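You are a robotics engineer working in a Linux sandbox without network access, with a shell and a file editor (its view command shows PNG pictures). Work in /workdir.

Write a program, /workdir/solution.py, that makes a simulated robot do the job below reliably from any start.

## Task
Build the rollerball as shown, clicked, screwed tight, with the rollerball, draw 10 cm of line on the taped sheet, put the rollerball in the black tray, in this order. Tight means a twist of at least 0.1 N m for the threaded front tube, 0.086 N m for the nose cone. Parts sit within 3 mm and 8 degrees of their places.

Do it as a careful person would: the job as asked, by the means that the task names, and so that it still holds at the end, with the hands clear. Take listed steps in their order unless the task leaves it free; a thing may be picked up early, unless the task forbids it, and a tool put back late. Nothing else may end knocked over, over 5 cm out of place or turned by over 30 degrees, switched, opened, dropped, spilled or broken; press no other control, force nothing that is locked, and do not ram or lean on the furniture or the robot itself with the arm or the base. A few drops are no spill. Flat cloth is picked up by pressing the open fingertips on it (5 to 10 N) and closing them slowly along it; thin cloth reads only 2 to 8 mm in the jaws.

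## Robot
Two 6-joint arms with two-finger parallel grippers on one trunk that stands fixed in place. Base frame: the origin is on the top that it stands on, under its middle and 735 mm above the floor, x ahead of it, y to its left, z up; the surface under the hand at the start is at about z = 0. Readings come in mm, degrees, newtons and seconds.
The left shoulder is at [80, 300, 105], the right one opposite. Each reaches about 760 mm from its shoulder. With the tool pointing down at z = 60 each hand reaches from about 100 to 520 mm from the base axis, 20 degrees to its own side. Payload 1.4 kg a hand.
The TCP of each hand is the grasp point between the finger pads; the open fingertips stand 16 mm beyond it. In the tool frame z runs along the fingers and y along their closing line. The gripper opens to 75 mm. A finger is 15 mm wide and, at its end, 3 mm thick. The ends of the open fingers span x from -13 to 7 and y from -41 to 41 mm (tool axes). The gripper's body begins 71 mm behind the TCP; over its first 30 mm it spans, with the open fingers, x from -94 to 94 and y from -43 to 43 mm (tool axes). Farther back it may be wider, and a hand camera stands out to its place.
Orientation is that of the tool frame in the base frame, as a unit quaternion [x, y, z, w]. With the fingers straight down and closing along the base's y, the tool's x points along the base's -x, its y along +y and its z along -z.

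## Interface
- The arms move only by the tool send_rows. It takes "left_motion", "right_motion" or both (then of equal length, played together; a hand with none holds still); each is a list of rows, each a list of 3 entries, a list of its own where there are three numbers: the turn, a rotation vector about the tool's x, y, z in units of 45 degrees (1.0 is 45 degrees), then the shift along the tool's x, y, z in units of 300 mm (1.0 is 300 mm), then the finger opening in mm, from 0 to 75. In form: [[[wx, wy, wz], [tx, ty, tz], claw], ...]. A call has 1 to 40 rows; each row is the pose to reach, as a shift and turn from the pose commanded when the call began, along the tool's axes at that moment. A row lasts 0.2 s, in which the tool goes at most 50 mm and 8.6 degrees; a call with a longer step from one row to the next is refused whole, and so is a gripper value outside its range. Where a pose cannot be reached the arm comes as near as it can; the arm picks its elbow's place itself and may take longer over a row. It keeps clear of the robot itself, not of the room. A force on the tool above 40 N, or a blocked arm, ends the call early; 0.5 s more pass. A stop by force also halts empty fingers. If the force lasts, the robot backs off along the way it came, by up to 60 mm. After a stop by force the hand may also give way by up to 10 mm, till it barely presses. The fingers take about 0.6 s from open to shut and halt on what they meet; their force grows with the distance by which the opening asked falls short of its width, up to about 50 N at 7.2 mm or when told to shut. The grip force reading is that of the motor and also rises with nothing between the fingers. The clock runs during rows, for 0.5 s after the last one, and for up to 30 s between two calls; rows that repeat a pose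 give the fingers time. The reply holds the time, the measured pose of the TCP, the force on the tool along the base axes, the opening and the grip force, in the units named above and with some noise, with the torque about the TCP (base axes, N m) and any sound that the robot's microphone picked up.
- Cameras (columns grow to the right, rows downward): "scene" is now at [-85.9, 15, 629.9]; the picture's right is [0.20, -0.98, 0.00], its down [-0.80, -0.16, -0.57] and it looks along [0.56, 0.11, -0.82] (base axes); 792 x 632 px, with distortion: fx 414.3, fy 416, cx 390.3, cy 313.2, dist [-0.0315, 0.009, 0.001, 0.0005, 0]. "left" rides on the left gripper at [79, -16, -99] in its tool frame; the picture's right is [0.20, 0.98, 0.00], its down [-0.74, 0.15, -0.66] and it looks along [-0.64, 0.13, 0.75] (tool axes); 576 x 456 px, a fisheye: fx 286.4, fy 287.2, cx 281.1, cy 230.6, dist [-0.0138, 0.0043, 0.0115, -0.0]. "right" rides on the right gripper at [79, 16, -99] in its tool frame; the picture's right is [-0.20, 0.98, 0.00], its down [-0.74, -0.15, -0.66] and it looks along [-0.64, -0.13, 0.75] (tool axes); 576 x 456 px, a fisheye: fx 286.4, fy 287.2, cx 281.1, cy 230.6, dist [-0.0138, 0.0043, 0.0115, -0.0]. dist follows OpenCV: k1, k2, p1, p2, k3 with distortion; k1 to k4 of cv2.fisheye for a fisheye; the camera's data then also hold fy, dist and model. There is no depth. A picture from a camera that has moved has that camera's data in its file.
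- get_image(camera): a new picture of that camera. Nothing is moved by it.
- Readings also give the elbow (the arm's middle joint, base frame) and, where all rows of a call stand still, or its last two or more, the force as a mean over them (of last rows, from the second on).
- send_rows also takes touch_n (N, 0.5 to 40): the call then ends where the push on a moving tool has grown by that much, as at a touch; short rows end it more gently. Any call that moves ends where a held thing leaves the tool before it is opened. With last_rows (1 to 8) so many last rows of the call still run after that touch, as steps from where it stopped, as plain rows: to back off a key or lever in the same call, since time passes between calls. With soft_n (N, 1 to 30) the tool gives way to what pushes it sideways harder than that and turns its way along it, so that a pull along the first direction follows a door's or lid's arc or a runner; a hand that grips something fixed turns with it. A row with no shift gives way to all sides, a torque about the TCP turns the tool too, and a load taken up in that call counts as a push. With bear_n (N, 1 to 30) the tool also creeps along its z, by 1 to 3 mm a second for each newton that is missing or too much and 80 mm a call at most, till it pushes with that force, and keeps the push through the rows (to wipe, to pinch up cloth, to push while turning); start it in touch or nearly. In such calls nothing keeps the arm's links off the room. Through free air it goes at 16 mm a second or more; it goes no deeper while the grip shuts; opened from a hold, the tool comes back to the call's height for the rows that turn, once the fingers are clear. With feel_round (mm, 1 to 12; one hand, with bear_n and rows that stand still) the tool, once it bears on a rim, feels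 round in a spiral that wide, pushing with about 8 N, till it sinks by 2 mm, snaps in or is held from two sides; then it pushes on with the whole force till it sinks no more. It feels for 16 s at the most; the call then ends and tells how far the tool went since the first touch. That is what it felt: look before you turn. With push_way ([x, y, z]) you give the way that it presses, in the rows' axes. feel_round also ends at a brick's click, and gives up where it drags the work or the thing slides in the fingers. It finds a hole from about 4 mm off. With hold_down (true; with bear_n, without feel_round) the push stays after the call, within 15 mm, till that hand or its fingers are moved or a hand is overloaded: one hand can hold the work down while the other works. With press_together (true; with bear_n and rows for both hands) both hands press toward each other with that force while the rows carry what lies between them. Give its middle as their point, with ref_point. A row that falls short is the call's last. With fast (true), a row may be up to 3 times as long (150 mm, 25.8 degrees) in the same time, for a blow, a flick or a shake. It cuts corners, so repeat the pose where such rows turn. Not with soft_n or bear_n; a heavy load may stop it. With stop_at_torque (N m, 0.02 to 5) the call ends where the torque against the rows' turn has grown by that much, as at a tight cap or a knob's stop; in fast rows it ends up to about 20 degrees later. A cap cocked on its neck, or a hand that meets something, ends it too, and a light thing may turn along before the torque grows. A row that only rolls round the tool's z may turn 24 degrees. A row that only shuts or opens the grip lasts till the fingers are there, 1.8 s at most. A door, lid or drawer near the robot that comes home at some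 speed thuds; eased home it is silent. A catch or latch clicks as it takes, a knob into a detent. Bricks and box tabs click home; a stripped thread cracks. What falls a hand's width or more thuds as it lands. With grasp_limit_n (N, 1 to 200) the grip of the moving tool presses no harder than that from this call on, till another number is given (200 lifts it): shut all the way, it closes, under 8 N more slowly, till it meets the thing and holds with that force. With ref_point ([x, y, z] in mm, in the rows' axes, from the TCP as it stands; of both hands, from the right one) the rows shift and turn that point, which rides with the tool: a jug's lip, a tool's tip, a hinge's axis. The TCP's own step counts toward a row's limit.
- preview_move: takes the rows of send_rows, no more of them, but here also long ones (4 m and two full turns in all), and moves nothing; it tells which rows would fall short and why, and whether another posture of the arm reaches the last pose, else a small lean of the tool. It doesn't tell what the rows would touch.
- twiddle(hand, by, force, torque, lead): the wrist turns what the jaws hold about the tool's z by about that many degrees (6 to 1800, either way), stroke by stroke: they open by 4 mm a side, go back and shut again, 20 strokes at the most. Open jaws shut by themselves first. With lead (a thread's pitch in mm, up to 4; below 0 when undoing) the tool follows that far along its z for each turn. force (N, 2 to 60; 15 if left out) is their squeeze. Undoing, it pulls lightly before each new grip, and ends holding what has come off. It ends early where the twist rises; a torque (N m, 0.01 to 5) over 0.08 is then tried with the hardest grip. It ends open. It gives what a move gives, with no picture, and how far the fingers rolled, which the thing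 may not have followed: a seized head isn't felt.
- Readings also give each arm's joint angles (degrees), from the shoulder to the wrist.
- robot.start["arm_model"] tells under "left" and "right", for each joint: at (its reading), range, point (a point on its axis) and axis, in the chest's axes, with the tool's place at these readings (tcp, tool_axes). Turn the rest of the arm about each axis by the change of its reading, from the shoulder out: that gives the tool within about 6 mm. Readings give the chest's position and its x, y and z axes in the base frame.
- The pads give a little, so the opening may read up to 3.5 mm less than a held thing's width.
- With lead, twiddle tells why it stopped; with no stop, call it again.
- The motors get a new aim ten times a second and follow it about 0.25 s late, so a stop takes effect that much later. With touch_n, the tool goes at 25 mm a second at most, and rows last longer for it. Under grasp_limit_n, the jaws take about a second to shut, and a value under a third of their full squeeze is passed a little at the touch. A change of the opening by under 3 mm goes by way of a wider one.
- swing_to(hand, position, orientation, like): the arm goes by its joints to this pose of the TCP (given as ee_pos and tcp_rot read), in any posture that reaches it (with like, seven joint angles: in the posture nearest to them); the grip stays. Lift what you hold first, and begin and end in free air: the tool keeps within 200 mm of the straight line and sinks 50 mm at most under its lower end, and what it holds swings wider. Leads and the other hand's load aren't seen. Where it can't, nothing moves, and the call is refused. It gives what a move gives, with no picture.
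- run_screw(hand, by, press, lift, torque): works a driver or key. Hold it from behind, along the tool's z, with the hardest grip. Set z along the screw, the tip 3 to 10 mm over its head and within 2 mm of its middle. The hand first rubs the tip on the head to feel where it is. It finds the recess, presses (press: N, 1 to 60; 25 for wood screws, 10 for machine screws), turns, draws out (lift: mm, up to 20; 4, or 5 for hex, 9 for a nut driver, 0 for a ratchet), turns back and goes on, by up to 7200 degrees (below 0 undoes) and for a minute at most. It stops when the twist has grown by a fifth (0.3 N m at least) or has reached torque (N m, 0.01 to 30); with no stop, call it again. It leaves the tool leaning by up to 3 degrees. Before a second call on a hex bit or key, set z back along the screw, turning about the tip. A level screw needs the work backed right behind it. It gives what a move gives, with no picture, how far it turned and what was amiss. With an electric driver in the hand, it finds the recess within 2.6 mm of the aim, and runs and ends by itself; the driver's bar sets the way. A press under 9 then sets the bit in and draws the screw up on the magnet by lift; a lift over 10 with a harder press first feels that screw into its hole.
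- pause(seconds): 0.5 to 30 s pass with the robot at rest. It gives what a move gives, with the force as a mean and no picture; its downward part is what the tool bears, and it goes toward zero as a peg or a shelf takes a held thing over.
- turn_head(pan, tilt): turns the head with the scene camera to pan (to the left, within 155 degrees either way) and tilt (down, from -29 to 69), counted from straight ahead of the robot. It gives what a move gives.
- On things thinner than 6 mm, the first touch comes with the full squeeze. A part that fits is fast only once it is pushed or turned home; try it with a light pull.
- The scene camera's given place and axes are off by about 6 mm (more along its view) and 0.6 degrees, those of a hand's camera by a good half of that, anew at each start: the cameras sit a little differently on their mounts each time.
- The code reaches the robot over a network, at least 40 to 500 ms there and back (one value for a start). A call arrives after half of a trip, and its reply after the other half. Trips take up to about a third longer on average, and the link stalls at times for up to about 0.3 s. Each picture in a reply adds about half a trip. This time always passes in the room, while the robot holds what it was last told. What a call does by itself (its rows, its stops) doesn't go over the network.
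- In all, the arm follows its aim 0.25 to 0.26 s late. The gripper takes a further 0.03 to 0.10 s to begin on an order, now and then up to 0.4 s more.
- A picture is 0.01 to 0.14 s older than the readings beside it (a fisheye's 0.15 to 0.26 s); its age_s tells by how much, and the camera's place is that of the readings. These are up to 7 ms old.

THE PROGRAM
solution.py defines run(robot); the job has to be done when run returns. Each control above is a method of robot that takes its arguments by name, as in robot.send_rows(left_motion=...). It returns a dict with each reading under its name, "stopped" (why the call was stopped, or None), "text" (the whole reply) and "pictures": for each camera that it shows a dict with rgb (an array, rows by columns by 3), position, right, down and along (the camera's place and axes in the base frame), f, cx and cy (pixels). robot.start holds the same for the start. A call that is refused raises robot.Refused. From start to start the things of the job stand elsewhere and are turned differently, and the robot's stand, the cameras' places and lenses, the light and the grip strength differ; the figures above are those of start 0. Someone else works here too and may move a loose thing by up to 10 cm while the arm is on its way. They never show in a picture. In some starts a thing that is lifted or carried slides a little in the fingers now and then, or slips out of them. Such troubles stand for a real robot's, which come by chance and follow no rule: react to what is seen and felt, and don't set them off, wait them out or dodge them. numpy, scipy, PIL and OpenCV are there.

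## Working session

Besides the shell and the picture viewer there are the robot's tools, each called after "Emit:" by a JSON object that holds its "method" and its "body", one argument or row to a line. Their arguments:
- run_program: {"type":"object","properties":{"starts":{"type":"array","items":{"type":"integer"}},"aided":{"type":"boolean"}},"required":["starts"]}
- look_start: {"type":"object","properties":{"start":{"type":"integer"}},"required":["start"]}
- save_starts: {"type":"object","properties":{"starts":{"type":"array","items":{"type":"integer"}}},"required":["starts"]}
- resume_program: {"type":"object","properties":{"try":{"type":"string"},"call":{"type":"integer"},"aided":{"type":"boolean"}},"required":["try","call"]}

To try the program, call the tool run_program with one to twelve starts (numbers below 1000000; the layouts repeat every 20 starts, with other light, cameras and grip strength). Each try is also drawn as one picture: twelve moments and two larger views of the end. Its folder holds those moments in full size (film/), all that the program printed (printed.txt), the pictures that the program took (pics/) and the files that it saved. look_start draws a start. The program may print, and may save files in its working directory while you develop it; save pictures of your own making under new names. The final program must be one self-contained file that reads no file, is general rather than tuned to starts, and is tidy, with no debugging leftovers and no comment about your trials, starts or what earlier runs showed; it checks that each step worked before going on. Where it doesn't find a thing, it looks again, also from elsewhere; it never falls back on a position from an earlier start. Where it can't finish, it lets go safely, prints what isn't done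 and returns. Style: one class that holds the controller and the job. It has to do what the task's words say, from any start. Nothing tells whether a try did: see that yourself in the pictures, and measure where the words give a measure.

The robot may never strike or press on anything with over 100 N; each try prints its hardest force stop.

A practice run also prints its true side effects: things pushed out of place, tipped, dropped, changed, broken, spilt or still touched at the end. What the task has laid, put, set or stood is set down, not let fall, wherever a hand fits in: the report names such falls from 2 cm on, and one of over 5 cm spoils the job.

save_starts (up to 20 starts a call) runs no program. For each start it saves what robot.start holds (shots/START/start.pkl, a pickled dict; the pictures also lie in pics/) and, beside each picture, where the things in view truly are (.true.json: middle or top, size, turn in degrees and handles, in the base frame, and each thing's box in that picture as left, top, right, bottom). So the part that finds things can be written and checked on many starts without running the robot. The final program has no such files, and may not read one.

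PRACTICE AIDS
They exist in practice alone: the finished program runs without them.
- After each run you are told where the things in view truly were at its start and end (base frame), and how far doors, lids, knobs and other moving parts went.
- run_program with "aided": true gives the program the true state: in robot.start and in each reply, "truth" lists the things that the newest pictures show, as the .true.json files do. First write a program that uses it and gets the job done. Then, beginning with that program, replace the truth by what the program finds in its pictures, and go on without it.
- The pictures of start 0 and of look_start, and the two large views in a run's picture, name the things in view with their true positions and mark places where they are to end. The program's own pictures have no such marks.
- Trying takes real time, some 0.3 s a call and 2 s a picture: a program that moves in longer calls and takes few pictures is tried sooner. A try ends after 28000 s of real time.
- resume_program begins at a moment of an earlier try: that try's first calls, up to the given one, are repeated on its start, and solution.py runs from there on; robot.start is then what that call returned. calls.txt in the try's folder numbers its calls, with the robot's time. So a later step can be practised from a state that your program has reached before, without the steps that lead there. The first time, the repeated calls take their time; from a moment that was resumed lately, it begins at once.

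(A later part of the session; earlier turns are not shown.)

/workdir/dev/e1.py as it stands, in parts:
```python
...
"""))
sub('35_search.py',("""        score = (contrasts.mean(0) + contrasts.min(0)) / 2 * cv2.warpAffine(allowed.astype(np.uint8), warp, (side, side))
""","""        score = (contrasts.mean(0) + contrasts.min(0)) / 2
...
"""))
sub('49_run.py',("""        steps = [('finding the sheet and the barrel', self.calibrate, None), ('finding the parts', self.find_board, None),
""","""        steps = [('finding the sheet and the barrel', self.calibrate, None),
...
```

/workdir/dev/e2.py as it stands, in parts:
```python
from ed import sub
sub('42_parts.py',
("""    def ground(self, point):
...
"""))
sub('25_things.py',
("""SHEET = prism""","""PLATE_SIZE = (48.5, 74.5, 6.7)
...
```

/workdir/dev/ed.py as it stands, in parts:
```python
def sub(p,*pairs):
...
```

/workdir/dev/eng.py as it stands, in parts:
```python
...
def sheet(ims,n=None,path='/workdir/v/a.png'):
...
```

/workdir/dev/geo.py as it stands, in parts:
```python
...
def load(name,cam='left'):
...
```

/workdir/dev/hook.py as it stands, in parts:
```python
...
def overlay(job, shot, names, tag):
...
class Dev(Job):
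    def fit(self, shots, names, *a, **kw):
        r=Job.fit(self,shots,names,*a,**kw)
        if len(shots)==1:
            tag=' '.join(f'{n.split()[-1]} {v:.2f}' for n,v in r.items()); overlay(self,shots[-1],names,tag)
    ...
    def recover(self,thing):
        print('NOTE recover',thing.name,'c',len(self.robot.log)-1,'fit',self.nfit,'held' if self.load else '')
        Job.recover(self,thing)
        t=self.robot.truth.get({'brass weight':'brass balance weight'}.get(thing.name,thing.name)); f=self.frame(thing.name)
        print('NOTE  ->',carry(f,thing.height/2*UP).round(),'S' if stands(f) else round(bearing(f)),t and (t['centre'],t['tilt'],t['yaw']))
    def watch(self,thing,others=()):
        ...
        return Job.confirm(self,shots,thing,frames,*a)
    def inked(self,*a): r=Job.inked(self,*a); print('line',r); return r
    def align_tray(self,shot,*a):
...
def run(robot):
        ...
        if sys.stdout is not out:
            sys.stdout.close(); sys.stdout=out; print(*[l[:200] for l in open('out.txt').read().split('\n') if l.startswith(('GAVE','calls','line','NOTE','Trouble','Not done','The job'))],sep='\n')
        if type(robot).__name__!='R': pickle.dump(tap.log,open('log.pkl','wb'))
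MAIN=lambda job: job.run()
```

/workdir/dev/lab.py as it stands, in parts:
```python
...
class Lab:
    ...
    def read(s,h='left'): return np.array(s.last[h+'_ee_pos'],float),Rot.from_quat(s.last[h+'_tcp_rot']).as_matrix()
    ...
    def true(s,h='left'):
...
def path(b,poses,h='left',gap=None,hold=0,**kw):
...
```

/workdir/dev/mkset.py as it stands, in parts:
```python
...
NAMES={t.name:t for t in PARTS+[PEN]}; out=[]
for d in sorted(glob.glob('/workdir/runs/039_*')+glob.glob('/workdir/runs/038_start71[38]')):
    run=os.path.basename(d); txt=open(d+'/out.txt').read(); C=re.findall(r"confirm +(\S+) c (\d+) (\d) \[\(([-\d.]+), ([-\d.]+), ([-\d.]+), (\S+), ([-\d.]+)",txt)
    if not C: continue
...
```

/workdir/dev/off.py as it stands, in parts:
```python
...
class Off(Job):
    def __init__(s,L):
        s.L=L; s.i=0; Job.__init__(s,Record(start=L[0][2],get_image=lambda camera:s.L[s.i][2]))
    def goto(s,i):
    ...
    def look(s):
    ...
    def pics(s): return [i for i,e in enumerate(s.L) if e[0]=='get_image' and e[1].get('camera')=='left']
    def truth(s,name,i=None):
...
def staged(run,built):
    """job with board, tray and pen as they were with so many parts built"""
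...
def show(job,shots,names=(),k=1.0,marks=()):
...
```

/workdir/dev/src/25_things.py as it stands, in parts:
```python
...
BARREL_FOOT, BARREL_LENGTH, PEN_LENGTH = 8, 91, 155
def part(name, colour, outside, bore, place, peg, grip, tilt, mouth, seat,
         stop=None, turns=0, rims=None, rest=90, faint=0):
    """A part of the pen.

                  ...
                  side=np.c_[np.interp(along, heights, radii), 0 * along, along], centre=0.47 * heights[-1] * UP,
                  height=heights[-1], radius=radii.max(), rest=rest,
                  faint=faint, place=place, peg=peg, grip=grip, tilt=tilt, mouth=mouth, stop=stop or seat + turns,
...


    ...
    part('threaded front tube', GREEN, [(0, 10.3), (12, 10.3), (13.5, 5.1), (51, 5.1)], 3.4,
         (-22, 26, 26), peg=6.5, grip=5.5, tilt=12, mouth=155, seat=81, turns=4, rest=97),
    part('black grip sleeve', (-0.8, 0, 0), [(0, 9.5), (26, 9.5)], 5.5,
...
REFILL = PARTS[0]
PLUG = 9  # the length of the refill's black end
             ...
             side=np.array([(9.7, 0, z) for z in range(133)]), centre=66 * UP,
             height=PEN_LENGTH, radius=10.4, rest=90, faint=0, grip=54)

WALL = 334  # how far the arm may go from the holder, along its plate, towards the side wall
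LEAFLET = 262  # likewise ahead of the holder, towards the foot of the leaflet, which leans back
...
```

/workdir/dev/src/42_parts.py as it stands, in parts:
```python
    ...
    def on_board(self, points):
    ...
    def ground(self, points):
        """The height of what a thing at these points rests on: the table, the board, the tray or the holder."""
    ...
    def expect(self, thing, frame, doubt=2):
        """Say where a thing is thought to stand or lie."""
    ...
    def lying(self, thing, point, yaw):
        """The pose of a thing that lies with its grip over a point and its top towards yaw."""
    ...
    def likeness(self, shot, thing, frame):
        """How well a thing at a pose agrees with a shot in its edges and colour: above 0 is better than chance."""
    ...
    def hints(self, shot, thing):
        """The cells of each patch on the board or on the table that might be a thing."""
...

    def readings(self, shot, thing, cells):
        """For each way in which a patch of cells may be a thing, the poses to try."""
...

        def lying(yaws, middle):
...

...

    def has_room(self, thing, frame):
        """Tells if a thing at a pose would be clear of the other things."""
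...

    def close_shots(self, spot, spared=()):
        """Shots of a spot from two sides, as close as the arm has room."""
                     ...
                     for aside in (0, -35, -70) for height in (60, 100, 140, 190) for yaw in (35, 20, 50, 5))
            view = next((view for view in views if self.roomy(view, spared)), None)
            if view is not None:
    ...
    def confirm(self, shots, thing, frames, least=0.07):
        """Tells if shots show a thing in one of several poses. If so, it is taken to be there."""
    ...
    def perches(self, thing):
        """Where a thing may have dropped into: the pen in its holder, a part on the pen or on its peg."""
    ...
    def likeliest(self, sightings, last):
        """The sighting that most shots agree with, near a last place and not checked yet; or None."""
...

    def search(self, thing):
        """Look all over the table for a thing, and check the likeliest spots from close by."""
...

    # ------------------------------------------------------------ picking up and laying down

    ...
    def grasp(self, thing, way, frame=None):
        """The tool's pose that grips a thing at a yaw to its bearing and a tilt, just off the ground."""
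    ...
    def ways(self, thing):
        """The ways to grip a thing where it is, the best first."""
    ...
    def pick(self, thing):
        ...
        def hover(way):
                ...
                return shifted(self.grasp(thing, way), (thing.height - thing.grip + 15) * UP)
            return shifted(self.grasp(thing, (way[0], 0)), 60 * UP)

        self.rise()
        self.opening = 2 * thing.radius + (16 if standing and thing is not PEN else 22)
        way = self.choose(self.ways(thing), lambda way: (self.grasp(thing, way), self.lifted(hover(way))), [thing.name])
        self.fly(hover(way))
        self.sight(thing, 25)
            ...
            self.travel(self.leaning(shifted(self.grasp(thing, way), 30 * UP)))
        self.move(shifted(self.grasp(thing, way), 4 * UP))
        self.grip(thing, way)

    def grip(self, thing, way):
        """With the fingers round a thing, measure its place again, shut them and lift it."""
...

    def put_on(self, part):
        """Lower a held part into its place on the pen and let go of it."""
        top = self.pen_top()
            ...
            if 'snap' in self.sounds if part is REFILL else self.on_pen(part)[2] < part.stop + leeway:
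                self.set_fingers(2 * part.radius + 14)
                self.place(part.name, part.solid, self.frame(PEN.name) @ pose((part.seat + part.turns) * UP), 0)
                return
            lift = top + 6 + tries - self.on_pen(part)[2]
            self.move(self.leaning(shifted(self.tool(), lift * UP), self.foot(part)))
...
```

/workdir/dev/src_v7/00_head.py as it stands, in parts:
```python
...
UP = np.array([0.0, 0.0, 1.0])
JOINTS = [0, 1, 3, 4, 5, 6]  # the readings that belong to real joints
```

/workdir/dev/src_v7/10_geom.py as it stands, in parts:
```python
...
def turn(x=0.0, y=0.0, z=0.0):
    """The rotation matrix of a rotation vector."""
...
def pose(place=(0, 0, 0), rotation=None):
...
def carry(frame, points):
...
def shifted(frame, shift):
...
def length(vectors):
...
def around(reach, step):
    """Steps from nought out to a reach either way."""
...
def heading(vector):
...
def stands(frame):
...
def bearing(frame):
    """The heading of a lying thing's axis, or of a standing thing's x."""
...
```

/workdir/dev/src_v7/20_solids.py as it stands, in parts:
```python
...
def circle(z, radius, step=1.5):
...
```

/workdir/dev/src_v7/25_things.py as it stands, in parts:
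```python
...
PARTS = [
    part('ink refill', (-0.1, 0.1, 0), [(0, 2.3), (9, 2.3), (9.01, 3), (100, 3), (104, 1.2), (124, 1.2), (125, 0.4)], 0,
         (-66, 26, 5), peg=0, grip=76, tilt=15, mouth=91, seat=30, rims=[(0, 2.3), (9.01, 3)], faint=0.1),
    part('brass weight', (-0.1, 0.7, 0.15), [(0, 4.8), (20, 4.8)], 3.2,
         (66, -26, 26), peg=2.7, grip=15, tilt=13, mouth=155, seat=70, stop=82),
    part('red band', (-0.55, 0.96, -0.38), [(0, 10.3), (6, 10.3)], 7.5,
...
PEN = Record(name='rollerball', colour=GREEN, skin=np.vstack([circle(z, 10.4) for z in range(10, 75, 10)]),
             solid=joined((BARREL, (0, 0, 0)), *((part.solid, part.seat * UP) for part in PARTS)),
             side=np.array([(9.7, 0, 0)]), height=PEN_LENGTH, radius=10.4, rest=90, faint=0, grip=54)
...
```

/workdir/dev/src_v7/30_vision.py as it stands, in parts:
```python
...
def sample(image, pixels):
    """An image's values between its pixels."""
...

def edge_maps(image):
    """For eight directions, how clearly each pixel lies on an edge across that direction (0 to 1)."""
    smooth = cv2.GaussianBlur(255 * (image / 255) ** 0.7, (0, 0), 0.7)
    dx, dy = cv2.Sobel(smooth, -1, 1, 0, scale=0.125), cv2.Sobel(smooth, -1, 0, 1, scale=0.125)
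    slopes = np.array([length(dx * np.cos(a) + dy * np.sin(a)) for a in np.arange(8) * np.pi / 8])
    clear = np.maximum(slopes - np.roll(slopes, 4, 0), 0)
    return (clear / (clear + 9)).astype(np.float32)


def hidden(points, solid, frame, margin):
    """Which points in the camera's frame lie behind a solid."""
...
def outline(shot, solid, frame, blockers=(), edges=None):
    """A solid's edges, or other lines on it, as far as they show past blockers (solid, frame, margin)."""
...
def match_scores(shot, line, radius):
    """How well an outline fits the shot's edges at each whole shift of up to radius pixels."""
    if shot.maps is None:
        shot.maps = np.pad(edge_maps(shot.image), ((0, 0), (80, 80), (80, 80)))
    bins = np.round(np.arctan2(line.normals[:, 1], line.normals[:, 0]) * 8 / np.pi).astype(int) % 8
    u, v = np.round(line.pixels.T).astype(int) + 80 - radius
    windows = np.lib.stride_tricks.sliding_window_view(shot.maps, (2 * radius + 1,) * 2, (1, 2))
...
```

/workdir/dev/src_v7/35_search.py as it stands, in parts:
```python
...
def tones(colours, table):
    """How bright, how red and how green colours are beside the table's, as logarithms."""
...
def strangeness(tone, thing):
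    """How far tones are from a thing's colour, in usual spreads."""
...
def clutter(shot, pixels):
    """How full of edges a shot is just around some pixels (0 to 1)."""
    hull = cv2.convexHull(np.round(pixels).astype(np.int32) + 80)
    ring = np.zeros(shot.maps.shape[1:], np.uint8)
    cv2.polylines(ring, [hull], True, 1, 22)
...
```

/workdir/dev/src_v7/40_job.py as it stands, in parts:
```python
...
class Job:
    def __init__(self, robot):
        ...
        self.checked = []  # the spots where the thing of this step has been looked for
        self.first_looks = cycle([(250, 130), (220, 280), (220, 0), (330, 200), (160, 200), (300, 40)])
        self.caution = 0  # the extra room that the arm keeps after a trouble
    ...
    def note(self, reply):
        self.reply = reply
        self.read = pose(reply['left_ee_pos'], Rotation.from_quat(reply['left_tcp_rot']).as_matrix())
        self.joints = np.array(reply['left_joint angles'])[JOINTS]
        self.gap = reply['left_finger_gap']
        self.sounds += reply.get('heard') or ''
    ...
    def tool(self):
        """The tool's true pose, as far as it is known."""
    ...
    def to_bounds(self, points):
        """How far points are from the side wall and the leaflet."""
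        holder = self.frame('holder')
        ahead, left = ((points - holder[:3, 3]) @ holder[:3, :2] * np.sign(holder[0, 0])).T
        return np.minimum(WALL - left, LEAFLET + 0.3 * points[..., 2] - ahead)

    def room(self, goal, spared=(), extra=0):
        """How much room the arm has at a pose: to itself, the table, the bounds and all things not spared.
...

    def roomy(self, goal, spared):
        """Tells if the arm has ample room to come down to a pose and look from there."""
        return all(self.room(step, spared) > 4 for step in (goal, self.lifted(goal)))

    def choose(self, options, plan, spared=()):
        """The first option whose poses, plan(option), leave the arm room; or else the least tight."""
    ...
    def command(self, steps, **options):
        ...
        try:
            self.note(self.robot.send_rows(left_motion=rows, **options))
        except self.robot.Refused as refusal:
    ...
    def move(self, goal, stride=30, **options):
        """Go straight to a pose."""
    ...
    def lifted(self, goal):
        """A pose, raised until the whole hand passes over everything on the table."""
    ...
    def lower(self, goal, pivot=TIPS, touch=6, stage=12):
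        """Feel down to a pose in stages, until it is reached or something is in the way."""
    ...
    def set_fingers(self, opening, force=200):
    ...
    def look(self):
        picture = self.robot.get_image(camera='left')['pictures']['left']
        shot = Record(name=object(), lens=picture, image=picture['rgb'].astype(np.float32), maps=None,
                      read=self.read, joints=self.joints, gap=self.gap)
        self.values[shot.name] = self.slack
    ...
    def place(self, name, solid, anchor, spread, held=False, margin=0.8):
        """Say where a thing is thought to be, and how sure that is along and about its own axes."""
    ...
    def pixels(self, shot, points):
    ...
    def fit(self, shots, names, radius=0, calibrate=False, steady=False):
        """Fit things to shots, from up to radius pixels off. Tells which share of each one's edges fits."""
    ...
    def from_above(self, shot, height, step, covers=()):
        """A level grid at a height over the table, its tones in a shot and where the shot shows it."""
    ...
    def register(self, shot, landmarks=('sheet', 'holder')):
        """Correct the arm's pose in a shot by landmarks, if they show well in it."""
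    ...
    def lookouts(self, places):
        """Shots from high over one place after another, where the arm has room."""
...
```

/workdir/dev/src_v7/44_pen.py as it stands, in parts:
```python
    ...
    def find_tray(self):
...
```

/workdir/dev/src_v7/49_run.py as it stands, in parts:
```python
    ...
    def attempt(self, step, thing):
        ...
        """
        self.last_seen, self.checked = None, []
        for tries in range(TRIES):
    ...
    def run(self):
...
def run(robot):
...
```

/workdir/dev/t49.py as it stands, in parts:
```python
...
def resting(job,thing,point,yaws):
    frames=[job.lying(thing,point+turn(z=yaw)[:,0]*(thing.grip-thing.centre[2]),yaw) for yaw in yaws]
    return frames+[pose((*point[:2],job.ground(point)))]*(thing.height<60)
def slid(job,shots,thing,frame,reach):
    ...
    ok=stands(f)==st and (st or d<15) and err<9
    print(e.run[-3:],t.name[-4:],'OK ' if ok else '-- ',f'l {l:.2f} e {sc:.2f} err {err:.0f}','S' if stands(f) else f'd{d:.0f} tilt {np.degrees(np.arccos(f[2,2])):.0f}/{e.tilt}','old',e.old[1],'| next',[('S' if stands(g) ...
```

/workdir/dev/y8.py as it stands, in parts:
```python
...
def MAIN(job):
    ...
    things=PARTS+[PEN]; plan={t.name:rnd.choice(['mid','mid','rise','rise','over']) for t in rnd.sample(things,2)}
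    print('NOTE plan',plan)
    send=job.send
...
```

```bash
cd /workdir/dev; sed -i 's/\*(thing.height<60)/*int(thing.height<60)/' t49.py; export OMP_NUM_THREADS=1; (timeout 570 python3 t49.py "0.2,3,1" p > /tmp/o1 2>&1 & timeout 570 python3 t49.py "1,3,1" p > /tmp/o2 2>&1; wait); cut -c1-150 /tmp/o1; cut -c1-50 /tmp/o2 | grep -e "--"
```

```text
713 cone OK  l 0.16 e 0.38 err 4 d3 tilt 106/106 old 0.16 | next [(-139, 0.16), (-147, 0.15), (-121, 0.12), ('S', 0.04)] 1s
713 cone OK  l 0.12 e 0.40 err 0 S old 0.13 | next [(65, 0.04), (59, 0.04), (40, 0.02)] 1s
718 ring OK  l 0.49 e 0.73 err 4 S old -0.23 | next [(29, 0.2), (-154, 0.19), (-150, 0.19)] 1s
718 ring OK  l 0.48 e 0.74 err 4 S old 0.46 | next [(19, 0.16), (32, 0.14), (-163, 0.13)] 2s
800 fill OK  l 0.17 e 0.38 err 6 d1 tilt 68/65 old 0.11 | next [(148, 0.04), (-35, 0.03), (-34, 0.02)] 7s
800 fill OK  l 0.20 e 0.46 err 5 d1 tilt 71/65 old 0.11 | next [(145, 0.18), (-39, 0.05), (-37, 0.05)] 6s
801 band OK  l 0.01 e 0.28 err 6 S old 0.31 | next [(27, -0.01), (19, -0.01), (12, -0.03)] 2s
801 tube --  l 0.09 e 0.42 err 1 d39 tilt 108/111 old -0.03 | next [(-72, 0.01), (99, -0.11), (-60, -0.28), ('S', -0.45)] 2s
801 tube --  l -0.01 e 0.39 err 1 d40 tilt 108/111 old -0.22 | next [(-70, -0.03), (110, -0.15), (99, -0.18), ('S', -0.45)] 2s
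803 band OK  l 0.32 e 0.59 err 5 S old -0.37 | next [(171, 0.13), (-178, 0.12), (-9, 0.11)] 2s
803 band OK  l 0.32 e 0.67 err 5 S old 0.3 | next [(8, 0.08), (0, 0.07), (-168, 0.07)] 2s
803 eeve OK  l 0.31 e 0.50 err 0 d1 tilt 89/90 old 0.29 | next [(-52, 0.3), (127, 0.28), (127, 0.27), ('S', -0.09)] 2s
805 band OK  l 0.29 e 0.66 err 1 S old 0.27 | next [(-169, -0.11), (-161, -0.22), (-150, -0.29)] 1s
806 cone --  l 0.23 e 0.34 err 6 d48 tilt 105/107 old -0.02 | next [(96, 0.22), (83, 0.18), ('S', 0.1)] 1s
807 tube --  l 0.09 e 0.46 err 0 d174 tilt 96/98 old 0.1 | next [(-61, -0.08), (100, -0.1), ('S', -0.3), (-80, -0.5)] 1s
814 band OK  l 0.13 e 0.38 err 5 S old 0.35 | next [(27, 0.05), (17, 0.03), (-155, -0.01)] 1s
814 cone OK  l 0.29 e 0.46 err 6 S old 0.34 | next [(101, 0.11), (67, 0.08), (71, 0.06)] 1s
815 fill OK  l 0.38 e 0.48 err 0 d0 tilt 93/90 old 0.38 | next [(154, 0.38), (-24, 0.31), (-26, 0.27)] 5s
817 ight OK  l -0.01 e 0.34 err 3 S old 0.23 | next [(-129, -0.17), (-63, -0.18), (49, -0.24)] 2s
817 band OK  l 0.37 e 0.65 err 2 S old 0.32 | next [(2, 0.03), (-146, -0.08), (17, -0.1)] 2s
817 ring OK  l 0.45 e 0.78 err 1 S old 0.13 | next [(-5, 0.13), (5, 0.13), (-20, 0.12)] 1s
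818 fill OK  l 0.27 e 0.49 err 0 d1 tilt 89/90 old 0.31 | next [(-153, 0.23), (30, 0.2), (-147, 0.2)] 5s
819 ight OK  l 0.10 e 0.41 err 1 S old 0.15 | next [(141, -0.13), (128, -0.18), (171, -0.21)] 2s
819 ring OK  l 0.32 e 0.55 err 1 d0 tilt 90/90 old 0.31 | next [(-6, 0.31), (174, 0.29), (175, 0.29), ('S', -0.03)] 2s
801 tube --  l 0.09 e 0.44 err 1 d39 tilt 108/111 
801 tube --  l -0.00 e 0.42 err 1 d40 tilt 108/111
806 cone --  l 0.22 e 0.39 err 6 d47 tilt 105/107 
807 tube --  l 0.08 e 0.46 err 0 d174 tilt 96/98 o
```

```bash
cd /workdir/dev; cat > t50.py <<'EOF'
import sys; sys.argv=['','1,3,1','x']
src=open('t49.py').read().split("for e in S:")[0]; exec(src)
ims=[]
for e in [e for e in S if e.pos and (e.run[-3:] in('806','807') or e.run[-3:]=='801' and e.built==3)][1:]:
    job,M=staged(e.run,e.built); t=(PARTS+[PEN])[e.built]; shots=[]
    for i in e.idx:
        s=job.goto(i); job.register(s,['board'] if job.on_board(e.spot) else ['sheet','holder']); job.from_above(s,0,3); shots.append(s)
    for s in shots: discount(job,s,t)
    f=locate(job,shots,t,e.true)[0][2]; job.expect(t,f)
    for s in shots:
        k=3; im=cv2.resize(np.uint8(255*(s.image[...,::-1]/255)**.7),None,fx=k,fy=k,interpolation=cv2.INTER_CUBIC)
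        for u in job.outline(s,t.name).pixels: cv2.circle(im,np.int32((u+.5)*k),1,(255,0,255),-1)
        ims.append(cv2.getRectSubPix(im,(300,300),tuple(map(float,job.pixels(s,carry(f,t.centre))*k)))[::-1,::-1])
cv2.imwrite('/workdir/v/a.png',np.hstack(ims))
EOF
export OMP_NUM_THREADS=1; (timeout 570 python3 t49.py "0.2,3,1" n > /tmp/o1 2>&1 & timeout 570 python3 t49.py "1,3,1" n > /tmp/o2 2>&1; wait); paste <(cut -c1-26 /tmp/o1) <(cut -c13-26 /tmp/o2) <(grep -o "old [-0-9.]*" /tmp/o1); timeout 200 python3 t50.py
```

```text
713 cone --  l -0.02 e 0.1	 l 0.06 e 0.27	old 0.01
800 fill --  l -0.05 e 0.4	 l -0.06 e 0.4	old -0.07
805 cone --  l -0.02 e 0.1	 l 0.07 e 0.30	old 0.02
805 cone --  l 0.12 e 0.23	 l 0.08 e 0.23	old 0.0
805 cone --  l 0.05 e 0.21	 l 0.06 e 0.24	old 0.06
805 cone --  l -0.02 e 0.2	 l -0.05 e 0.2	old -0.08
805 cone --  l 0.12 e 0.23	 l 0.10 e 0.25	old 0.08
806 cone --  l -0.00 e 0.1	 l 0.03 e 0.28	old -0.02
806 cone --  l 0.04 e 0.35	 l 0.04 e 0.35	old 0.01
806 cone --  l 0.06 e 0.23	 l 0.06 e 0.25	old -0.01
806 cone --  l 0.08 e 0.20	 l 0.07 e 0.20	old 0.05
806 cone --  l -0.03 e 0.2	 l -0.06 e 0.2	old -0.08
806 cone --  l 0.06 e 0.24	 l 0.03 e 0.24	old -0.03
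806 cone --  l -0.04 e 0.1	 l 0.06 e 0.20	old -0.0
806 cone --  l -0.02 e 0.1	 l 0.04 e 0.28	old -0.01
806 cone --  l 0.00 e 0.14	 l 0.04 e 0.20	old -0.08
806 cone --  l 0.06 e 0.21	 l 0.08 e 0.34	old 0.05
811 fill --  l 0.08 e 0.18	 l 0.06 e 0.31	old -0.07
811 fill --  l -0.06 e 0.4	 l -0.06 e 0.5	old -0.08
811 fill --  l 0.09 e 0.20	 l 0.05 e 0.33	old -0.09
817 ring --  l 0.00 e 0.00	 l 0.00 e 0.00	old -0.15
818 fill --  l -0.02 e 0.3	 l -0.03 e 0.3	old -0.0
818 fill --  l -0.01 e 0.3	 l -0.07 e 0.3	old -0.06
819 ring --  l 0.06 e 0.27	 l 0.05 e 0.27	old -0.02
819 ring --  l -0.09 e 0.1	 l 0.07 e 0.21	old -0.24
```

View /workdir/v/a.png

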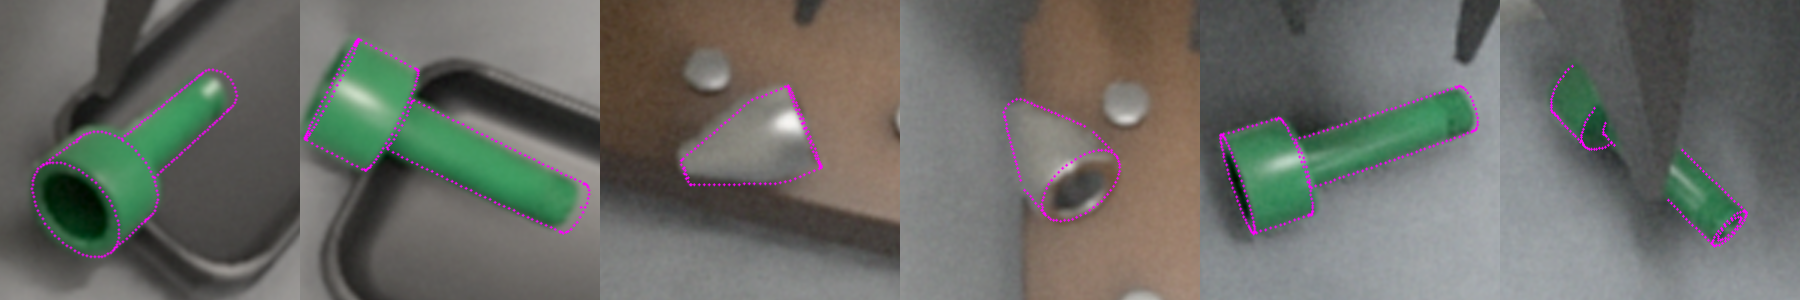

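```bash
cd /workdir/dev; cat > e3.py <<'EOF'
from ed import sub
s=open('src/42_parts.py').read()
a=s.index("    def readings(self"); b=s.index("    def has_room(self")
s=s[:a]+'''    def resting(self, thing, point, yaws):
        """The poses in which a thing may rest with its middle over a point: lying towards yaws, or standing."""
        frames = [self.lying(thing, point + turn(z=yaw)[:, 0] * (thing.grip - thing.centre[2]), yaw) for yaw in yaws]
        return frames if thing.long else frames + [pose((*point[:2], self.ground(point)))]

    def readings(self, shot, thing, cells):
        """The rough poses in which a patch of cells may be a thing."""
        point, axis = cells.mean(0), np.linalg.eigh(np.cov(cells.T))[1][:, -1]
        extent, size = np.ptp(cells @ axis), 2 * np.hypot(thing.skin[:, 2].mean(), thing.radius)
        if not 0.3 * size < extent < 1.6 * size + 20:
            return []
        if not thing.long:
            return self.resting(thing, point, range(0, 360, 20))
        frames = []
        for way in (axis, -axis):
            if thing is PEN:
                frames += self.resting(PEN, point + 25 * way, heading(way) + np.array([0, -3, 3]))
            elif sample(shot.image, self.pixels(shot, plug := point[None] - way * (extent + PLUG) / 2)).mean() \\
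                    < 0.6 * self.table_colour.mean():
                frames += self.resting(thing, plug[0] + way * (thing.centre[2] - PLUG / 2),
                                       heading(way) + np.array([0, -2, 2]))
        return frames

    def discount(self, shot, thing):
        """Weaken those edges of a shot that the other things account for."""
        self.bodies.pop(thing.name, None)
        known = np.zeros(shot_edges(shot).shape[1:], np.uint8)
        for line in [self.outline(shot, name) for name in self.bodies]:
            for pixel, along in zip(line.pixels + 80, line.normals[:, ::-1] * [4, -4]):
                cv2.line(known, np.int32((pixel - along).round()), np.int32((pixel + along).round()), 1, 3)
        shot.maps[:, known > 0] *= 0.2

    def slid(self, shots, thing, frame):
        """How well the edges in shots fit a thing at best if it is slid a little from a pose, and the pose then."""
        shifts, spot = np.array(list(product(around(16, 1), around(16, 1), [0]))), carry(frame, thing.centre)
        self.expect(thing, frame)
        scores = np.mean([sample(cv2.dilate(match_scores(shot, self.outline(shot, thing.name), 70), None),
                                 self.pixels(shot, spot + shifts) - self.pixels(shot, spot) + 70) for shot in shots], 0)
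        return scores.max(), shifted(frame, shifts[scores.argmax()])

    def locate(self, shots, thing, frames):
        """The sighting of a thing, near one of several poses, that fits shots best. Its weight tells how well."""
        rough = sorted((self.slid(shots, thing, frame) for frame in frames), key=lambda one: -one[0])
        found = []
        for edges, frame in rough[:2 * len(shots)] + [one for one in rough[2 * len(shots):] if stands(one[1])]:
            self.expect(thing, frame if stands(frame) else
                        self.lying(thing, carry(frame, thing.grip * UP), bearing(frame)))
            self.fit(shots, [thing.name], radius=3, steady=True)
            frame = self.frame(thing.name)
            weight = edges + np.mean([self.likeness(shot, thing, frame) for shot in shots]) - 0.25
            found.append(Record(frame=frame, spot=carry(frame, thing.centre), weight=weight * self.has_room(thing, frame)))
        return max(found, key=lambda one: one.weight)

    def sightings(self, shot, thing):
        """All that might be a thing in a shot from high above."""
        self.discount(shot, thing)
        near = [cells for cells in self.hints(shot, thing) if length((cells.mean(0) - self.arm.points[0])[:2]) < 500]
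        readings = [self.readings(shot, thing, cells) for cells in near]
        return [self.locate([shot], thing, frames) for frames in readings if frames]

'''+s[b:]
a=s.index("    def search(self"); b=s.index("    # ------------------------------------------------------------ picking")
s=s[:a]+'''    def check(self, thing, spot):
        """Look for a thing at a spot from close by. Tells if it is there."""
        self.checked.append(spot)
        self.bodies.pop(thing.name, None)
        shots = self.close_shots(spot)
        for shot in shots:
            self.discount(shot, thing)
        best = shots and self.locate(shots, thing, self.resting(thing, spot, range(0, 360, 3 if thing.long else 10)))
        if not best or best.weight < 0.19 - self.caution / 200:
            return False
        self.expect(thing, best.frame)
        return True

    def search(self, thing):
        """Look all over the table for a thing, and check the likeliest spots from close by."""
        last, sunk = self.last_seen, thing is not PEN and thing.seat + thing.height < BARREL_LENGTH
        for frames in self.perches(thing):
            self.expect(thing, frames[0])
            if length(last[:2] - frames[0][:2, 3]) < 30:
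                shots = self.close_shots(carry(frames[0], thing.height * UP))
                if self.confirm(shots, thing, frames, 0.07 - sunk * self.caution / 120):
                    return
        if 'tray' not in self.bodies:
            self.find_tray()
        places = self.frame('holder')[:2, 3] + list(product((-50, 30, 110), (-130, -30, 70, 170)))
        places = places[length(places - self.arm.points[0, :2]) > 190]
        places = places[np.argsort(length(places - last[:2]))] + self.caution * np.array([-2, 2])
        seen = []
        for first in range(0, len(places), 4):
            seen += [self.sightings(shot, thing) for shot in self.lookouts(places[first:first + 4])]
            for _ in range(2):
                one = self.likeliest(seen, last)
                if one and self.check(thing, one.spot):
                    return
        raise LookupError(f'the {thing.name} was not found')

'''+s[b:]
open('src/42_parts.py','w').write(s)
sub('30_vision.py',
('''def hidden(points''','''def hidden(points'''),
('''def edge_maps(image):
    """For eight directions, how clearly each pixel lies on an edge across that direction (0 to 1)."""
    smooth = cv2.GaussianBlur(255 * (image / 255) ** 0.7, (0, 0), 0.7)
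''','''def edge_maps(image):
    """For eight directions, how clearly each pixel lies on an edge across it (0 to 1), with a blank border."""
    smooth = cv2.GaussianBlur(255 * (image / 255) ** 0.7, (0, 0), 0.7)
'''),
("    return (clear / (clear + 9)).astype(np.float32)\n","    return np.pad((clear / (clear + 9)).astype(np.float32), ((0, 0), (BORDER, BORDER), (BORDER, BORDER)))\n"),
("""    if shot.maps is None:
        shot.maps = np.pad(edge_maps(shot.image), ((0, 0), (80, 80), (80, 80)))
""",""),
("astype(int) + 80 - radius","astype(int) + BORDER - radius"))
sub('35_search.py',("astype(np.int32) + 80)","astype(np.int32) + BORDER)"))
sub('00_head.py',("JOINTS = ","BORDER = 80  # pixels round an edge map\nJOINTS = "))
sub('40_job.py',
("""        shot = Record(name=object(), lens=picture, image=picture['rgb'].astype(np.float32), maps=None,
""","""        image = picture['rgb'].astype(np.float32)
        shot = Record(name=object(), lens=picture, image=image, maps=edge_maps(image),
"""),
('''        """How far points are from the side wall and the leaflet."""''','''        """How far points are from the side wall, the leaflet and the low things beyond the sheet."""'''),
("        return np.minimum(WALL - left, LEAFLET + 0.3 * points[..., 2] - ahead)\n",
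"""        up = points[..., 2] - self.table
        return np.minimum.reduce([WALL - left, LEAFLET + 0.3 * up - ahead, np.maximum(BRUSHES + left, up - 28)])
"""),
("""        self.first_looks""","""        self.blocked = []  # the ways to grip it in which the hand met something
        self.first_looks"""))
sub('25_things.py',
("TIPS = ","BRUSHES = 218  # likewise to the other side, where low things lie beyond the sheet\nTIPS = "),
("height=heights[-1], radius","height=heights[-1], long=heights[-1] > 100, radius"),
("height=PEN_LENGTH, radius","height=PEN_LENGTH, long=True, radius"))
sub('42_parts.py',
("np.zeros(shot_edges(shot).shape[1:]","np.zeros(shot.maps.shape[1:]"),("line.pixels + 80,","line.pixels + BORDER,"),
("def close_shots(self, spot, spared=()):","def close_shots(self, spot):"),("self.roomy(view, spared)","self.roomy(view)"),
("""            return shifted(self.grasp(thing, (way[0], 0)), 60 * UP)
""","""            return max((shifted(self.grasp(thing, (way[0], tilt)), 60 * UP) for tilt in (0, way[1])),
                       key=lambda goal: min(self.room(self.lifted(goal)), 0))
"""),
("""        way = self.choose(self.ways(thing), lambda way: (self.grasp(thing, way), self.lifted(hover(way))), [thing.name])
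""","""        way = self.choose([way for way in self.ways(thing) if way not in self.blocked],
                          lambda way: (self.grasp(thing, way), self.lifted(hover(way))), [thing.name])
"""),
("""        self.move(shifted(self.grasp(thing, way), 4 * UP))
        self.grip(thing, way)
""","""        goal = shifted(self.grasp(thing, way), 4 * UP)
        if self.caution:
            self.lower(goal, stage=20)
            if self.tool()[2, 3] > goal[2, 3] + 4:
                self.blocked.append(way)
                raise LookupError(f'the hand met something on its way to the {thing.name}')
        self.move(goal)
        self.grip(thing, way)
"""),
("""                self.set_fingers(2 * part.radius + 14)
                self.place(part.name, part.solid, self.frame(PEN.name) @ pose((part.seat + part.turns) * UP), 0)
                return
""","""                self.release(part)
                return
"""),
("""    def put_on(self, part):
""","""    def release(self, part):
        \"\"\"Let go of a part on the pen, and see that it stays there. A click or a thread tells that by itself.\"\"\"
        self.set_fingers(2 * part.radius + 14)
        frame = self.frame(PEN.name) @ pose((part.seat + part.turns) * UP)
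        shows = part is REFILL or part.turns or part.sunk or self.likeness(self.look(), part, frame) > 0
        self.place(part.name, part.solid, frame, 0)
        if 'thud' in self.sounds or not shows:
            raise LookupError(f'the {part.name} does not show on the pen')

    def put_on(self, part):
"""),
("""        last, sunk = self.last_seen, thing is not PEN and thing.seat + thing.height < BARREL_LENGTH
""","""        last = self.last_seen
"""),("0.07 - sunk * self","0.07 - thing.sunk * self"))
sub('25_things.py',("long=heights[-1] > 100, ","long=heights[-1] > 100, sunk=seat + heights[-1] < BARREL_LENGTH,\n                  "),("long=True, ","long=True, sunk=False, "))
sub('40_job.py',("def roomy(self, goal, spared):","def roomy(self, goal):"),("self.room(step, spared) > 4","self.room(step) > 4"))
sub('49_run.py',("self.last_seen, self.checked = None, []","self.last_seen, self.checked, self.blocked = None, [], []"))
EOF
python3 e3.py; cat > t51.py <<'EOF'
"""far search on logged lookouts: rank of the true spot"""
from off import *
import re,sys,time
NAMES={t.name:t for t in PARTS+[PEN]}
for d in sorted(glob.glob('/workdir/runs/039_*')+glob.glob('/workdir/runs/038_start71[38]')+glob.glob('/workdir/runs/037_*'))[int(sys.argv[1])::2]:
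    run=os.path.basename(d); txt=open(d+'/out.txt').read(); done=set()
    for n,c in re.findall(r"recover (.*?) c (\d+) fit",txt):
        if n in done: continue
        done.add(n); t=NAMES[n]; job,M=staged(run,(PARTS+[PEN]).index(t)); job.caution=4; far=[]
        for i in job.pics():
            if not int(c)<i<int(c)+34: continue
            j=i
            while job.L[j][0]=='get_image': j-=1
            r=job.L[j][2]
            if abs(r['left_ee_pos'][2]-196)<14 and r['left_finger_gap']>20 and job.L[j][0]=='send_rows': far.append(i)
        if len(far)<3: continue
        tr=job.truth(t.name.split()[-1],far[-1]); true=carry(M,tr['centre']); seen=[]; t0=time.time()
        if true[2]>60 or t is PEN and tr['tilt']<20: continue
        for i in far[-5:]:
            s=job.goto(i); job.register(s); seen.append(job.sightings(s,t))
        last=true+(30,30,0); rank=None; tol=14+t.height/8
        for k in range(6):
            one=job.likeliest(seen,last)
            if one is None: break
            if length((one.spot-true)[:2])<tol: rank=k; break
            job.checked.append(one.spot)
        print(run[-3:],n[-4:],true.round(),tr['tilt'],'rank',rank,'true',[round(float(max([o.weight for o in x if length((o.spot-true)[:2])<tol],default=-1)),2) for x in seen],'false',[round(float(max([o.weight for o in x if length((o.spot-true)[:2])>=tol],default=-1)),2) for x in seen],f'{time.time()-t0:.0f}s',flush=True)
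EOF
export OMP_NUM_THREADS=1; (timeout 570 python3 t51.py 0 > /tmp/o1 2>&1 & timeout 570 python3 t51.py 1 > /tmp/o2 2>&1; wait); cat /tmp/o1 /tmp/o2 | cut -c1-160
```

```text
606 ight [276. 199.  10.] 0 rank 0 true [-1.0, 0.74, 0.53, 0.38, -1.0] false [0.25, 0.21, 0.2, 0.13, 0.2] 18s
606 ring [275. 167.   3.] 0 rank 0 true [0.99, -1.0, 0.99, 1.09, 1.03] false [0.44, 0.09, 0.3, 0.14, 0.34] 26s
613 ight [300. 152.   5.] 90 rank 0 true [0.36, 0.39, 0.21, 0.28] false [0.23, 0.2, 0.32, 0.31] 20s
617 band [314. 292.  29.] 0 rank 0 true [-1.0, 0.77, 0.72, -1.0, 0.83] false [-1.0, -1.0, -1.0, -1.0, -1.0] 7s
617 ball [334. 133.  10.] 90 rank 0 true [0.48, 0.37, 0.41, 0.59] false [-1.0, -1.0, -1.0, -1.0] 13s
713 cone [282. 226.   7.] 106 rank 0 true [-1.0, 0.62, 0.56, 0.39, 0.38] false [0.24, 0.1, 0.34, 0.38, 0.22] 24s
800 fill [302. 272.  29.] 65 rank 0 true [0.57, 0.3, 0.55, 0.38] false [-1.0, 0.0, -1.0, -1.0] 6s
803 band [314. 404.  29.] 0 rank 0 true [-1.0, 0.71, 0.9, 0.57, 0.87] false [-1.0, -1.0, -1.0, -1.0, -1.0] 8s
803 eeve [372. 129.  10.] 90 rank 0 true [0.94, 0.87, 0.94, 0.84] false [0.27, 0.13, 0.15, 0.01] 25s
806 cone [286. 337.  33.] 107 rank None true [-1.0, -1.0, -1.0, -1.0, -1.0] false [0.15, 0.39, 0.26, 0.32, 0.4] 34s
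811 fill [125. 450.   3.] 90 rank None true [-1.0, -1.0, -1.0, -1.0, -1.0] false [0.0, 0.0, 0.0, 0.0, 0.0] 7s
608 ball [192.  49.  10.] 90 rank 0 true [-1.0, 0.07, 0.53, 0.39, -1.0] false [-0.0, -0.0, -1.0, -0.0, -1.0] 19s
614 ight [265. 231.  10.] 0 rank 0 true [-1.0, 0.65, 0.62, 0.68, -1.0] false [0.31, 0.32, 0.25, 0.39, 0.2] 22s
614 ring [273. 270.  29.] 0 rank 0 true [-1.0, -1.0, 0.74, 0.63, -1.0] false [0.22, 0.19, 0.04, 0.19, 0.11] 21s
718 ring [313. 400.  29.] 0 rank 0 true [-1.0, 1.14, 1.23, 1.15, 1.23] false [0.0, 0.43, 0.38, 0.41, 0.06] 17s
801 tube [433. 192.  18.] 111 rank 0 true [0.24, 0.13, 0.19, 0.3, 0.0] false [-1.0, -1.0, -1.0, -1.0, -1.0] 12s
805 band [183. 266.   3.] 0 rank 0 true [-1.0, -1.0, 0.77, -1.0, -1.0] false [-1.0, -1.0, -1.0, -1.0, -1.0] 7s
805 cone [147. 301.   7.] 107 rank None true [-1.0, -1.0, -1.0, -1.0] false [0.31, 0.29, 0.3, 0.22] 21s
807 tube [249. 376.   9.] 98 rank 0 true [-1.0, 0.17, 0.07, 0.15, 0.0] false [0.0, 0.0, 0.0, 0.0, 0.0] 11s
817 band [318. 296.  29.] 0 rank 0 true [-1.0, 0.83, 0.71, -1.0, 0.86] false [-1.0, -1.0, -1.0, -1.0, -1.0] 8s
817 ring [371. 211.   3.] 180 rank 0 true [0.99, 1.12, 0.98, 1.04, 1.18] false [0.41, 0.17, 0.42, 0.39, 0.4] 28s
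819 ight [237. 400.  37.] 0 rank 0 true [-1.0, -1.0, 0.69, 0.27, -0.4] false [0.23, 0.32, 0.38, 0.34, 0.27] 26s
819 ring [264. 450.  36.] 90 rank 0 true [-1.0, 0.88, 0.74, -1.0, 0.98] false [0.19, -0.0, 0.41, 0.17, 0.38] 19s
```

```bash
cd /workdir/dev; cat > t52.py <<'EOF'
from off import *
import sys
S=pickle.load(open('/tmp/set.pkl','rb')); rng=np.random.default_rng(1)
for e in S:
    if e.pos!=(sys.argv[1]=='p'): continue
    job,M=staged(e.run,e.built); t=(PARTS+[PEN])[e.built]; job.caution=4
    def close(spot):
        shots=[]
        for i in e.idx:
            s=job.goto(i); job.register(s,['board'] if job.on_board(e.spot) else ['sheet','holder']); job.from_above(s,0,3); shots.append(s)
        job.shots=shots; return shots
    job.close_shots=close; loc=job.locate
    def locate(*a): job.best=loc(*a); return job.best
    job.locate=locate; r=job.check(t,e.true+np.r_[rng.uniform(-6,6,2),0] if e.pos else e.spot); f=job.best.frame; job.expect(t,f); T=[]
    for s in job.shots:
        line,skin=job.outline(s,t.name),job.outline(s,t.name,t.skin)
        if len(skin.points)>5 and len(line.points)>5:
            tn=tones(np.median(sample(s.image,skin.pixels),0),job.table_colour); T.append(f'({tn.light:.1f} {tn.warm:.2f} {tn.green:.2f}) s{strangeness(tn,t):.1f} c{clutter(s,line.pixels):.2f}')
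    if e.pos: print(e.run[-3:],t.name[-4:],r,f'{job.best.weight:.2f}','S' if stands(f) else round(bearing(f)),*T)
    else: print(f'{t.name[-4:]} {job.best.weight:.2f}',end='; ')
EOF
export OMP_NUM_THREADS=1; (timeout 570 python3 t52.py p > /tmp/o1 2>&1 & timeout 570 python3 t52.py n > /tmp/o2 2>&1; wait); cat /tmp/o1 /tmp/o2 | cut -c1-400; timeout 200 python3 - <<'EOF'
from off import *
job,M=staged('039_start806',6); t=PARTS[6]; true=np.array([286,337,33.])
for i in (296,298,300,302,304):
    s=job.goto(i); job.register(s); print(i,job.read[:3,3].round(),[(o.spot.round().tolist(),round(float(o.weight),2)) for o in job.sightings(s,t) if length((o.spot-true)[:2])<35])
EOF
```

```text
713 cone True 0.31 -139 (-0.1 0.02 0.01) s0.8 c0.25 (-0.1 0.03 -0.00) s0.8 c0.22
713 cone True 0.28 S (-0.3 0.09 0.02) s0.6 c0.24 (0.0 0.06 0.01) s1.0 c0.35
718 ring True 0.97 S (0.4 0.03 0.02) s0.3 c0.18 (0.5 0.01 0.02) s0.4 c0.17
718 ring True 0.96 S (0.1 0.07 0.03) s0.6 c0.22 (0.5 0.02 0.02) s0.5 c0.18
800 fill True 0.37 142 (-0.2 0.00 0.00) s0.3 c0.23 (-0.1 -0.00 0.01) s0.4 c0.20
800 fill True 0.30 145 (-0.1 0.02 0.01) s0.3 c0.20 (0.0 0.01 0.02) s0.4 c0.22
801 band False -0.01 28 (-0.5 0.88 -0.39) s0.3 c0.15 (-0.5 0.92 -0.33) s0.5 c0.15
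801 tube True 0.24 -79 (-0.6 -0.25 0.53) s0.4 c0.26 (-0.4 -0.26 0.44) s0.7 c0.23
801 tube False 0.15 -80 (-0.3 -0.37 0.61) s1.4 c0.26 (-0.3 -0.39 0.61) s1.5 c0.29
803 band True 0.65 S (-0.5 1.11 -0.51) s1.2 c0.19 (-0.3 0.95 -0.42) s0.5 c0.18
803 band True 0.72 S (-0.6 1.10 -0.51) s1.2 c0.20 (-0.4 1.15 -0.56) s1.6 c0.18
803 eeve True 0.69 -52 (-1.2 0.05 0.01) s0.7 c0.26 (-0.9 0.02 -0.01) s0.2 c0.25
805 band True 0.69 S (-1.0 1.07 -0.47) s1.2 c0.26 (-0.3 0.94 -0.43) s0.6 c0.24
806 cone True 0.32 90 (-0.4 -0.00 -0.01) s0.7 c0.12 (-0.3 -0.03 0.01) s0.8 c0.18
807 tube True 0.22 -69 (-0.6 -0.20 0.50) s0.3 c0.24 (-0.7 -0.22 0.40) s0.8 c0.28
814 band True 0.26 S (-0.7 1.07 -0.43) s0.6 c0.16 (-0.9 1.08 -0.39) s0.7 c0.14
814 cone True 0.52 S (-0.6 0.39 -0.01) s0.9 c0.18 (-0.5 0.38 -0.04) s0.7 c0.15
815 fill True 0.63 156 (-0.2 0.00 0.01) s0.4 c0.13 (-0.1 -0.03 -0.01) s0.5 c0.16
817 ight False 0.09 S (-0.7 0.93 0.23) s1.5 c0.17 (-0.4 0.84 0.19) s0.8 c0.18
817 band True 0.78 S (-0.8 1.18 -0.50) s1.3 c0.19 (-0.4 1.10 -0.47) s0.9 c0.16
817 ring True 0.98 S (0.3 0.06 0.04) s0.4 c0.23 (0.6 0.04 0.03) s0.7 c0.21
818 fill True 0.49 -150 (0.0 0.04 0.00) s0.3 c0.22 (-0.1 0.03 0.01) s0.2 c0.20
819 ight False -0.07 S (-0.8 0.79 0.18) s1.5 c0.23 (-0.6 0.03 -0.01) s2.8 c0.23
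819 ring True 0.62 -6 (0.2 0.14 0.03) s0.5 c0.18 (0.4 0.12 0.01) s0.2 c0.15
cone -0.17; fill -0.00; cone -0.17; cone 0.10; cone 0.01; cone -0.01; cone 0.09; cone -0.09; cone 0.14; cone 0.05; cone 0.03; cone 0.00; cone 0.05; cone -0.17; cone -0.10; cone -0.11; cone 0.02; fill 0.02; fill 0.00; fill 0.05; ring -0.00; fill 0.00; fill -0.00; ring 0.08; ring -0.23; 
296 [389. 111. 195.] []
298 [294. 288. 195.] []
300 [369. 291. 196.] []
302 [292. 190. 194.] []
304 [215. 190. 195.] []
```

```bash
cd /workdir/dev; cat > t53.py <<'EOF'
from off import *
job,M=staged('039_start819',1); t=PARTS[1]; true=np.array([237,400,37.]); shots=[]
for i in (87,91):
    s=job.goto(i); job.register(s,['board']); job.from_above(s,0,3); shots.append(s); print(job.slack)
for s in shots: job.discount(s,t)
for d in ((0,0),(4,4),(-4,-4),(4,-4),(-4,4)):
    b=job.locate(shots,t,job.resting(t,true+(*d,0),range(0,360,10))); print(d,b.spot,b.weight,stands(b.frame),job.ground(true+(*d,0)))
show(job,shots,['board',t.name,'holder'],1.5)
EOF
timeout 300 python3 t53.py
```

```text
[-0.15  0.01 -0.13  0.18 -0.18  0.23]
[-0.06  0.   -0.11  0.18 -0.11  0.11]
(0, 0) [237.08 401.22  35.52] 0.2696214038397341 True 26.136710013199565
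(4, 4) [248.26 410.    10.03] -0.07220999164967881 True 0.641324639760541
(-4, -4) [237.09 401.22  35.51] 0.25825295023593553 True 26.136710013199565
(4, -4) [248.4  410.03  10.02] -0.1386154235978844 True 0.641324639760541
(-4, 4) [237.08 401.22  35.52] 0.265262993004468 True 26.136710013199565
```

```bash
cd /workdir/dev; cat > e4.py <<'EOF'
from ed import sub
sub('42_parts.py',
("""        best = shots and self.locate(shots, thing, self.resting(thing, spot, range(0, 360, 3 if thing.long else 10)))
""","""        points = spot + list(product(around(9, 9), around(9, 9), [0]))
        frames = [frame for point in points[np.unique(self.ground(points), return_index=True)[1]]
                  for frame in self.resting(thing, point, range(0, 360, 3 if thing.long else 10))]
        best = shots and self.locate(shots, thing, frames)
"""),
("""        frames = []
        for way in (axis, -axis):
            if thing is PEN:
                frames += self.resting(PEN, point + 25 * way, heading(way) + np.array([0, -3, 3]))
            elif sample(shot.image, self.pixels(shot, plug := point[None] - way * (extent + PLUG) / 2)).mean() \\
                    < 0.6 * self.table_colour.mean():
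                frames += self.resting(thing, plug[0] + way * (thing.centre[2] - PLUG / 2),
                                       heading(way) + np.array([0, -2, 2]))
        return frames
""","""        frames = []
        for way in (axis, -axis):
            end = point - way * (extent + PLUG) / 2
            if thing is PEN:
                frames += self.resting(PEN, point + 25 * way, heading(way) + np.array([0, -3, 3]))
            elif sample(shot.image, self.pixels(shot, end[None])).mean() < 0.6 * self.table_colour.mean():
                frames += self.resting(thing, end + (thing.centre[2] - PLUG / 2) * way, heading(way) + np.array([0, -2, 2]))
        return frames
"""))
sub('25_things.py',("turns=4, rest=97)","turns=4, rest=97, faint=0.08)"))
EOF
python3 e4.py; cat > e5.py <<'EOF'
s=open('hook.py').read()
s=s.replace("    def inked(","""    def check(self,thing,spot):
        self.best=None; r=Job.check(self,thing,spot); b=self.best
        print('  check',thing.name[-5:],'c',len(self.robot.log)-1,'fit',self.nfit,spot.round(),r,b and (b.spot.round(),'S' if stands(b.frame) else round(bearing(b.frame)),round(float(b.weight),2))); return r
    def locate(self,*a):
        self.quiet=True; self.best=Job.locate(self,*a); self.quiet=False; return self.best
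    def release(self,part):
        def lk(shot,thing,frame):
            r=Job.likeness(self,shot,thing,frame); overlay(self,shot,[thing.name],'release'); print('NOTE' if r<0.1 else ' ','shows',thing.name[-5:],round(float(r),2),'fit',self.nfit); return r
        self.likeness=lk
        try: Job.release(self,part)
        finally: del self.likeness
    def inked(""")
s=s.replace("if len(shots)==1:","if len(shots)==1 and not getattr(self,'quiet',0):")
s=s.replace("print('NOTE recover'","print('  recover'").replace("'NOTE  ->',carry","'NOTE  ->',thing.name[-4:],'c',len(self.robot.log)-1,carry")
s=s.replace("print(*[l[:200] for l in open('out.txt').read().split('\\n') if","print(*[l[:90] for l in dict.fromkeys(open('out.txt').read().split('\\n')) if")
open('hook.py','w').write(s)
EOF
python3 e5.py; sed -i "s/    print('NOTE plan',plan)//" y8.py; grep -n "dict.fromkeys" hook.py | cut -c1-80; export OMP_NUM_THREADS=1; (timeout 570 python3 sim.py "[0,4,7,12,19]" > /tmp/o1 2>&1 & timeout 570 python3 sim.py "[6,8,13,16,18]" > /tmp/o2 2>&1; wait); cat /tmp/o1 /tmp/o2 | cut -c1-200
```

```text
66:            sys.stdout.close(); sys.stdout=out; print(*[l[:90] for l in dict.
Traceback (most recent call last):
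  File "/workdir/dev/sim.py", line 68, in <module>
    j=Sim(truth(n)); j.go(); print(n,*dict.fromkeys(j.notes),j.worst,flush=True)
                     ~~~~^^
  File "/workdir/dev/sim.py", line 59, in go
    for p in PARTS[len(s.built):]: s.cur=p; s.fit_part(p)
                                            ~~~~~~~~~~^^^
  File "<string>", line 1529, in fit_part
  File "<string>", line 1474, in put_on
  File "<string>", line 1445, in release
  File "<string>", line 1086, in likeness
  File "<string>", line 819, in outline
AttributeError: 'types.SimpleNamespace' object has no attribute 'gap'
Traceback (most recent call last):
  File "/workdir/dev/sim.py", line 68, in <module>
    j=Sim(truth(n)); j.go(); print(n,*dict.fromkeys(j.notes),j.worst,flush=True)
                     ~~~~^^
  File "/workdir/dev/sim.py", line 59, in go
    for p in PARTS[len(s.built):]: s.cur=p; s.fit_part(p)
                                            ~~~~~~~~~~^^^
  File "<string>", line 1529, in fit_part
  File "<string>", line 1474, in put_on
  File "<string>", line 1445, in release
  File "<string>", line 1086, in likeness
  File "<string>", line 819, in outline
AttributeError: 'types.SimpleNamespace' object has no attribute 'gap'
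```

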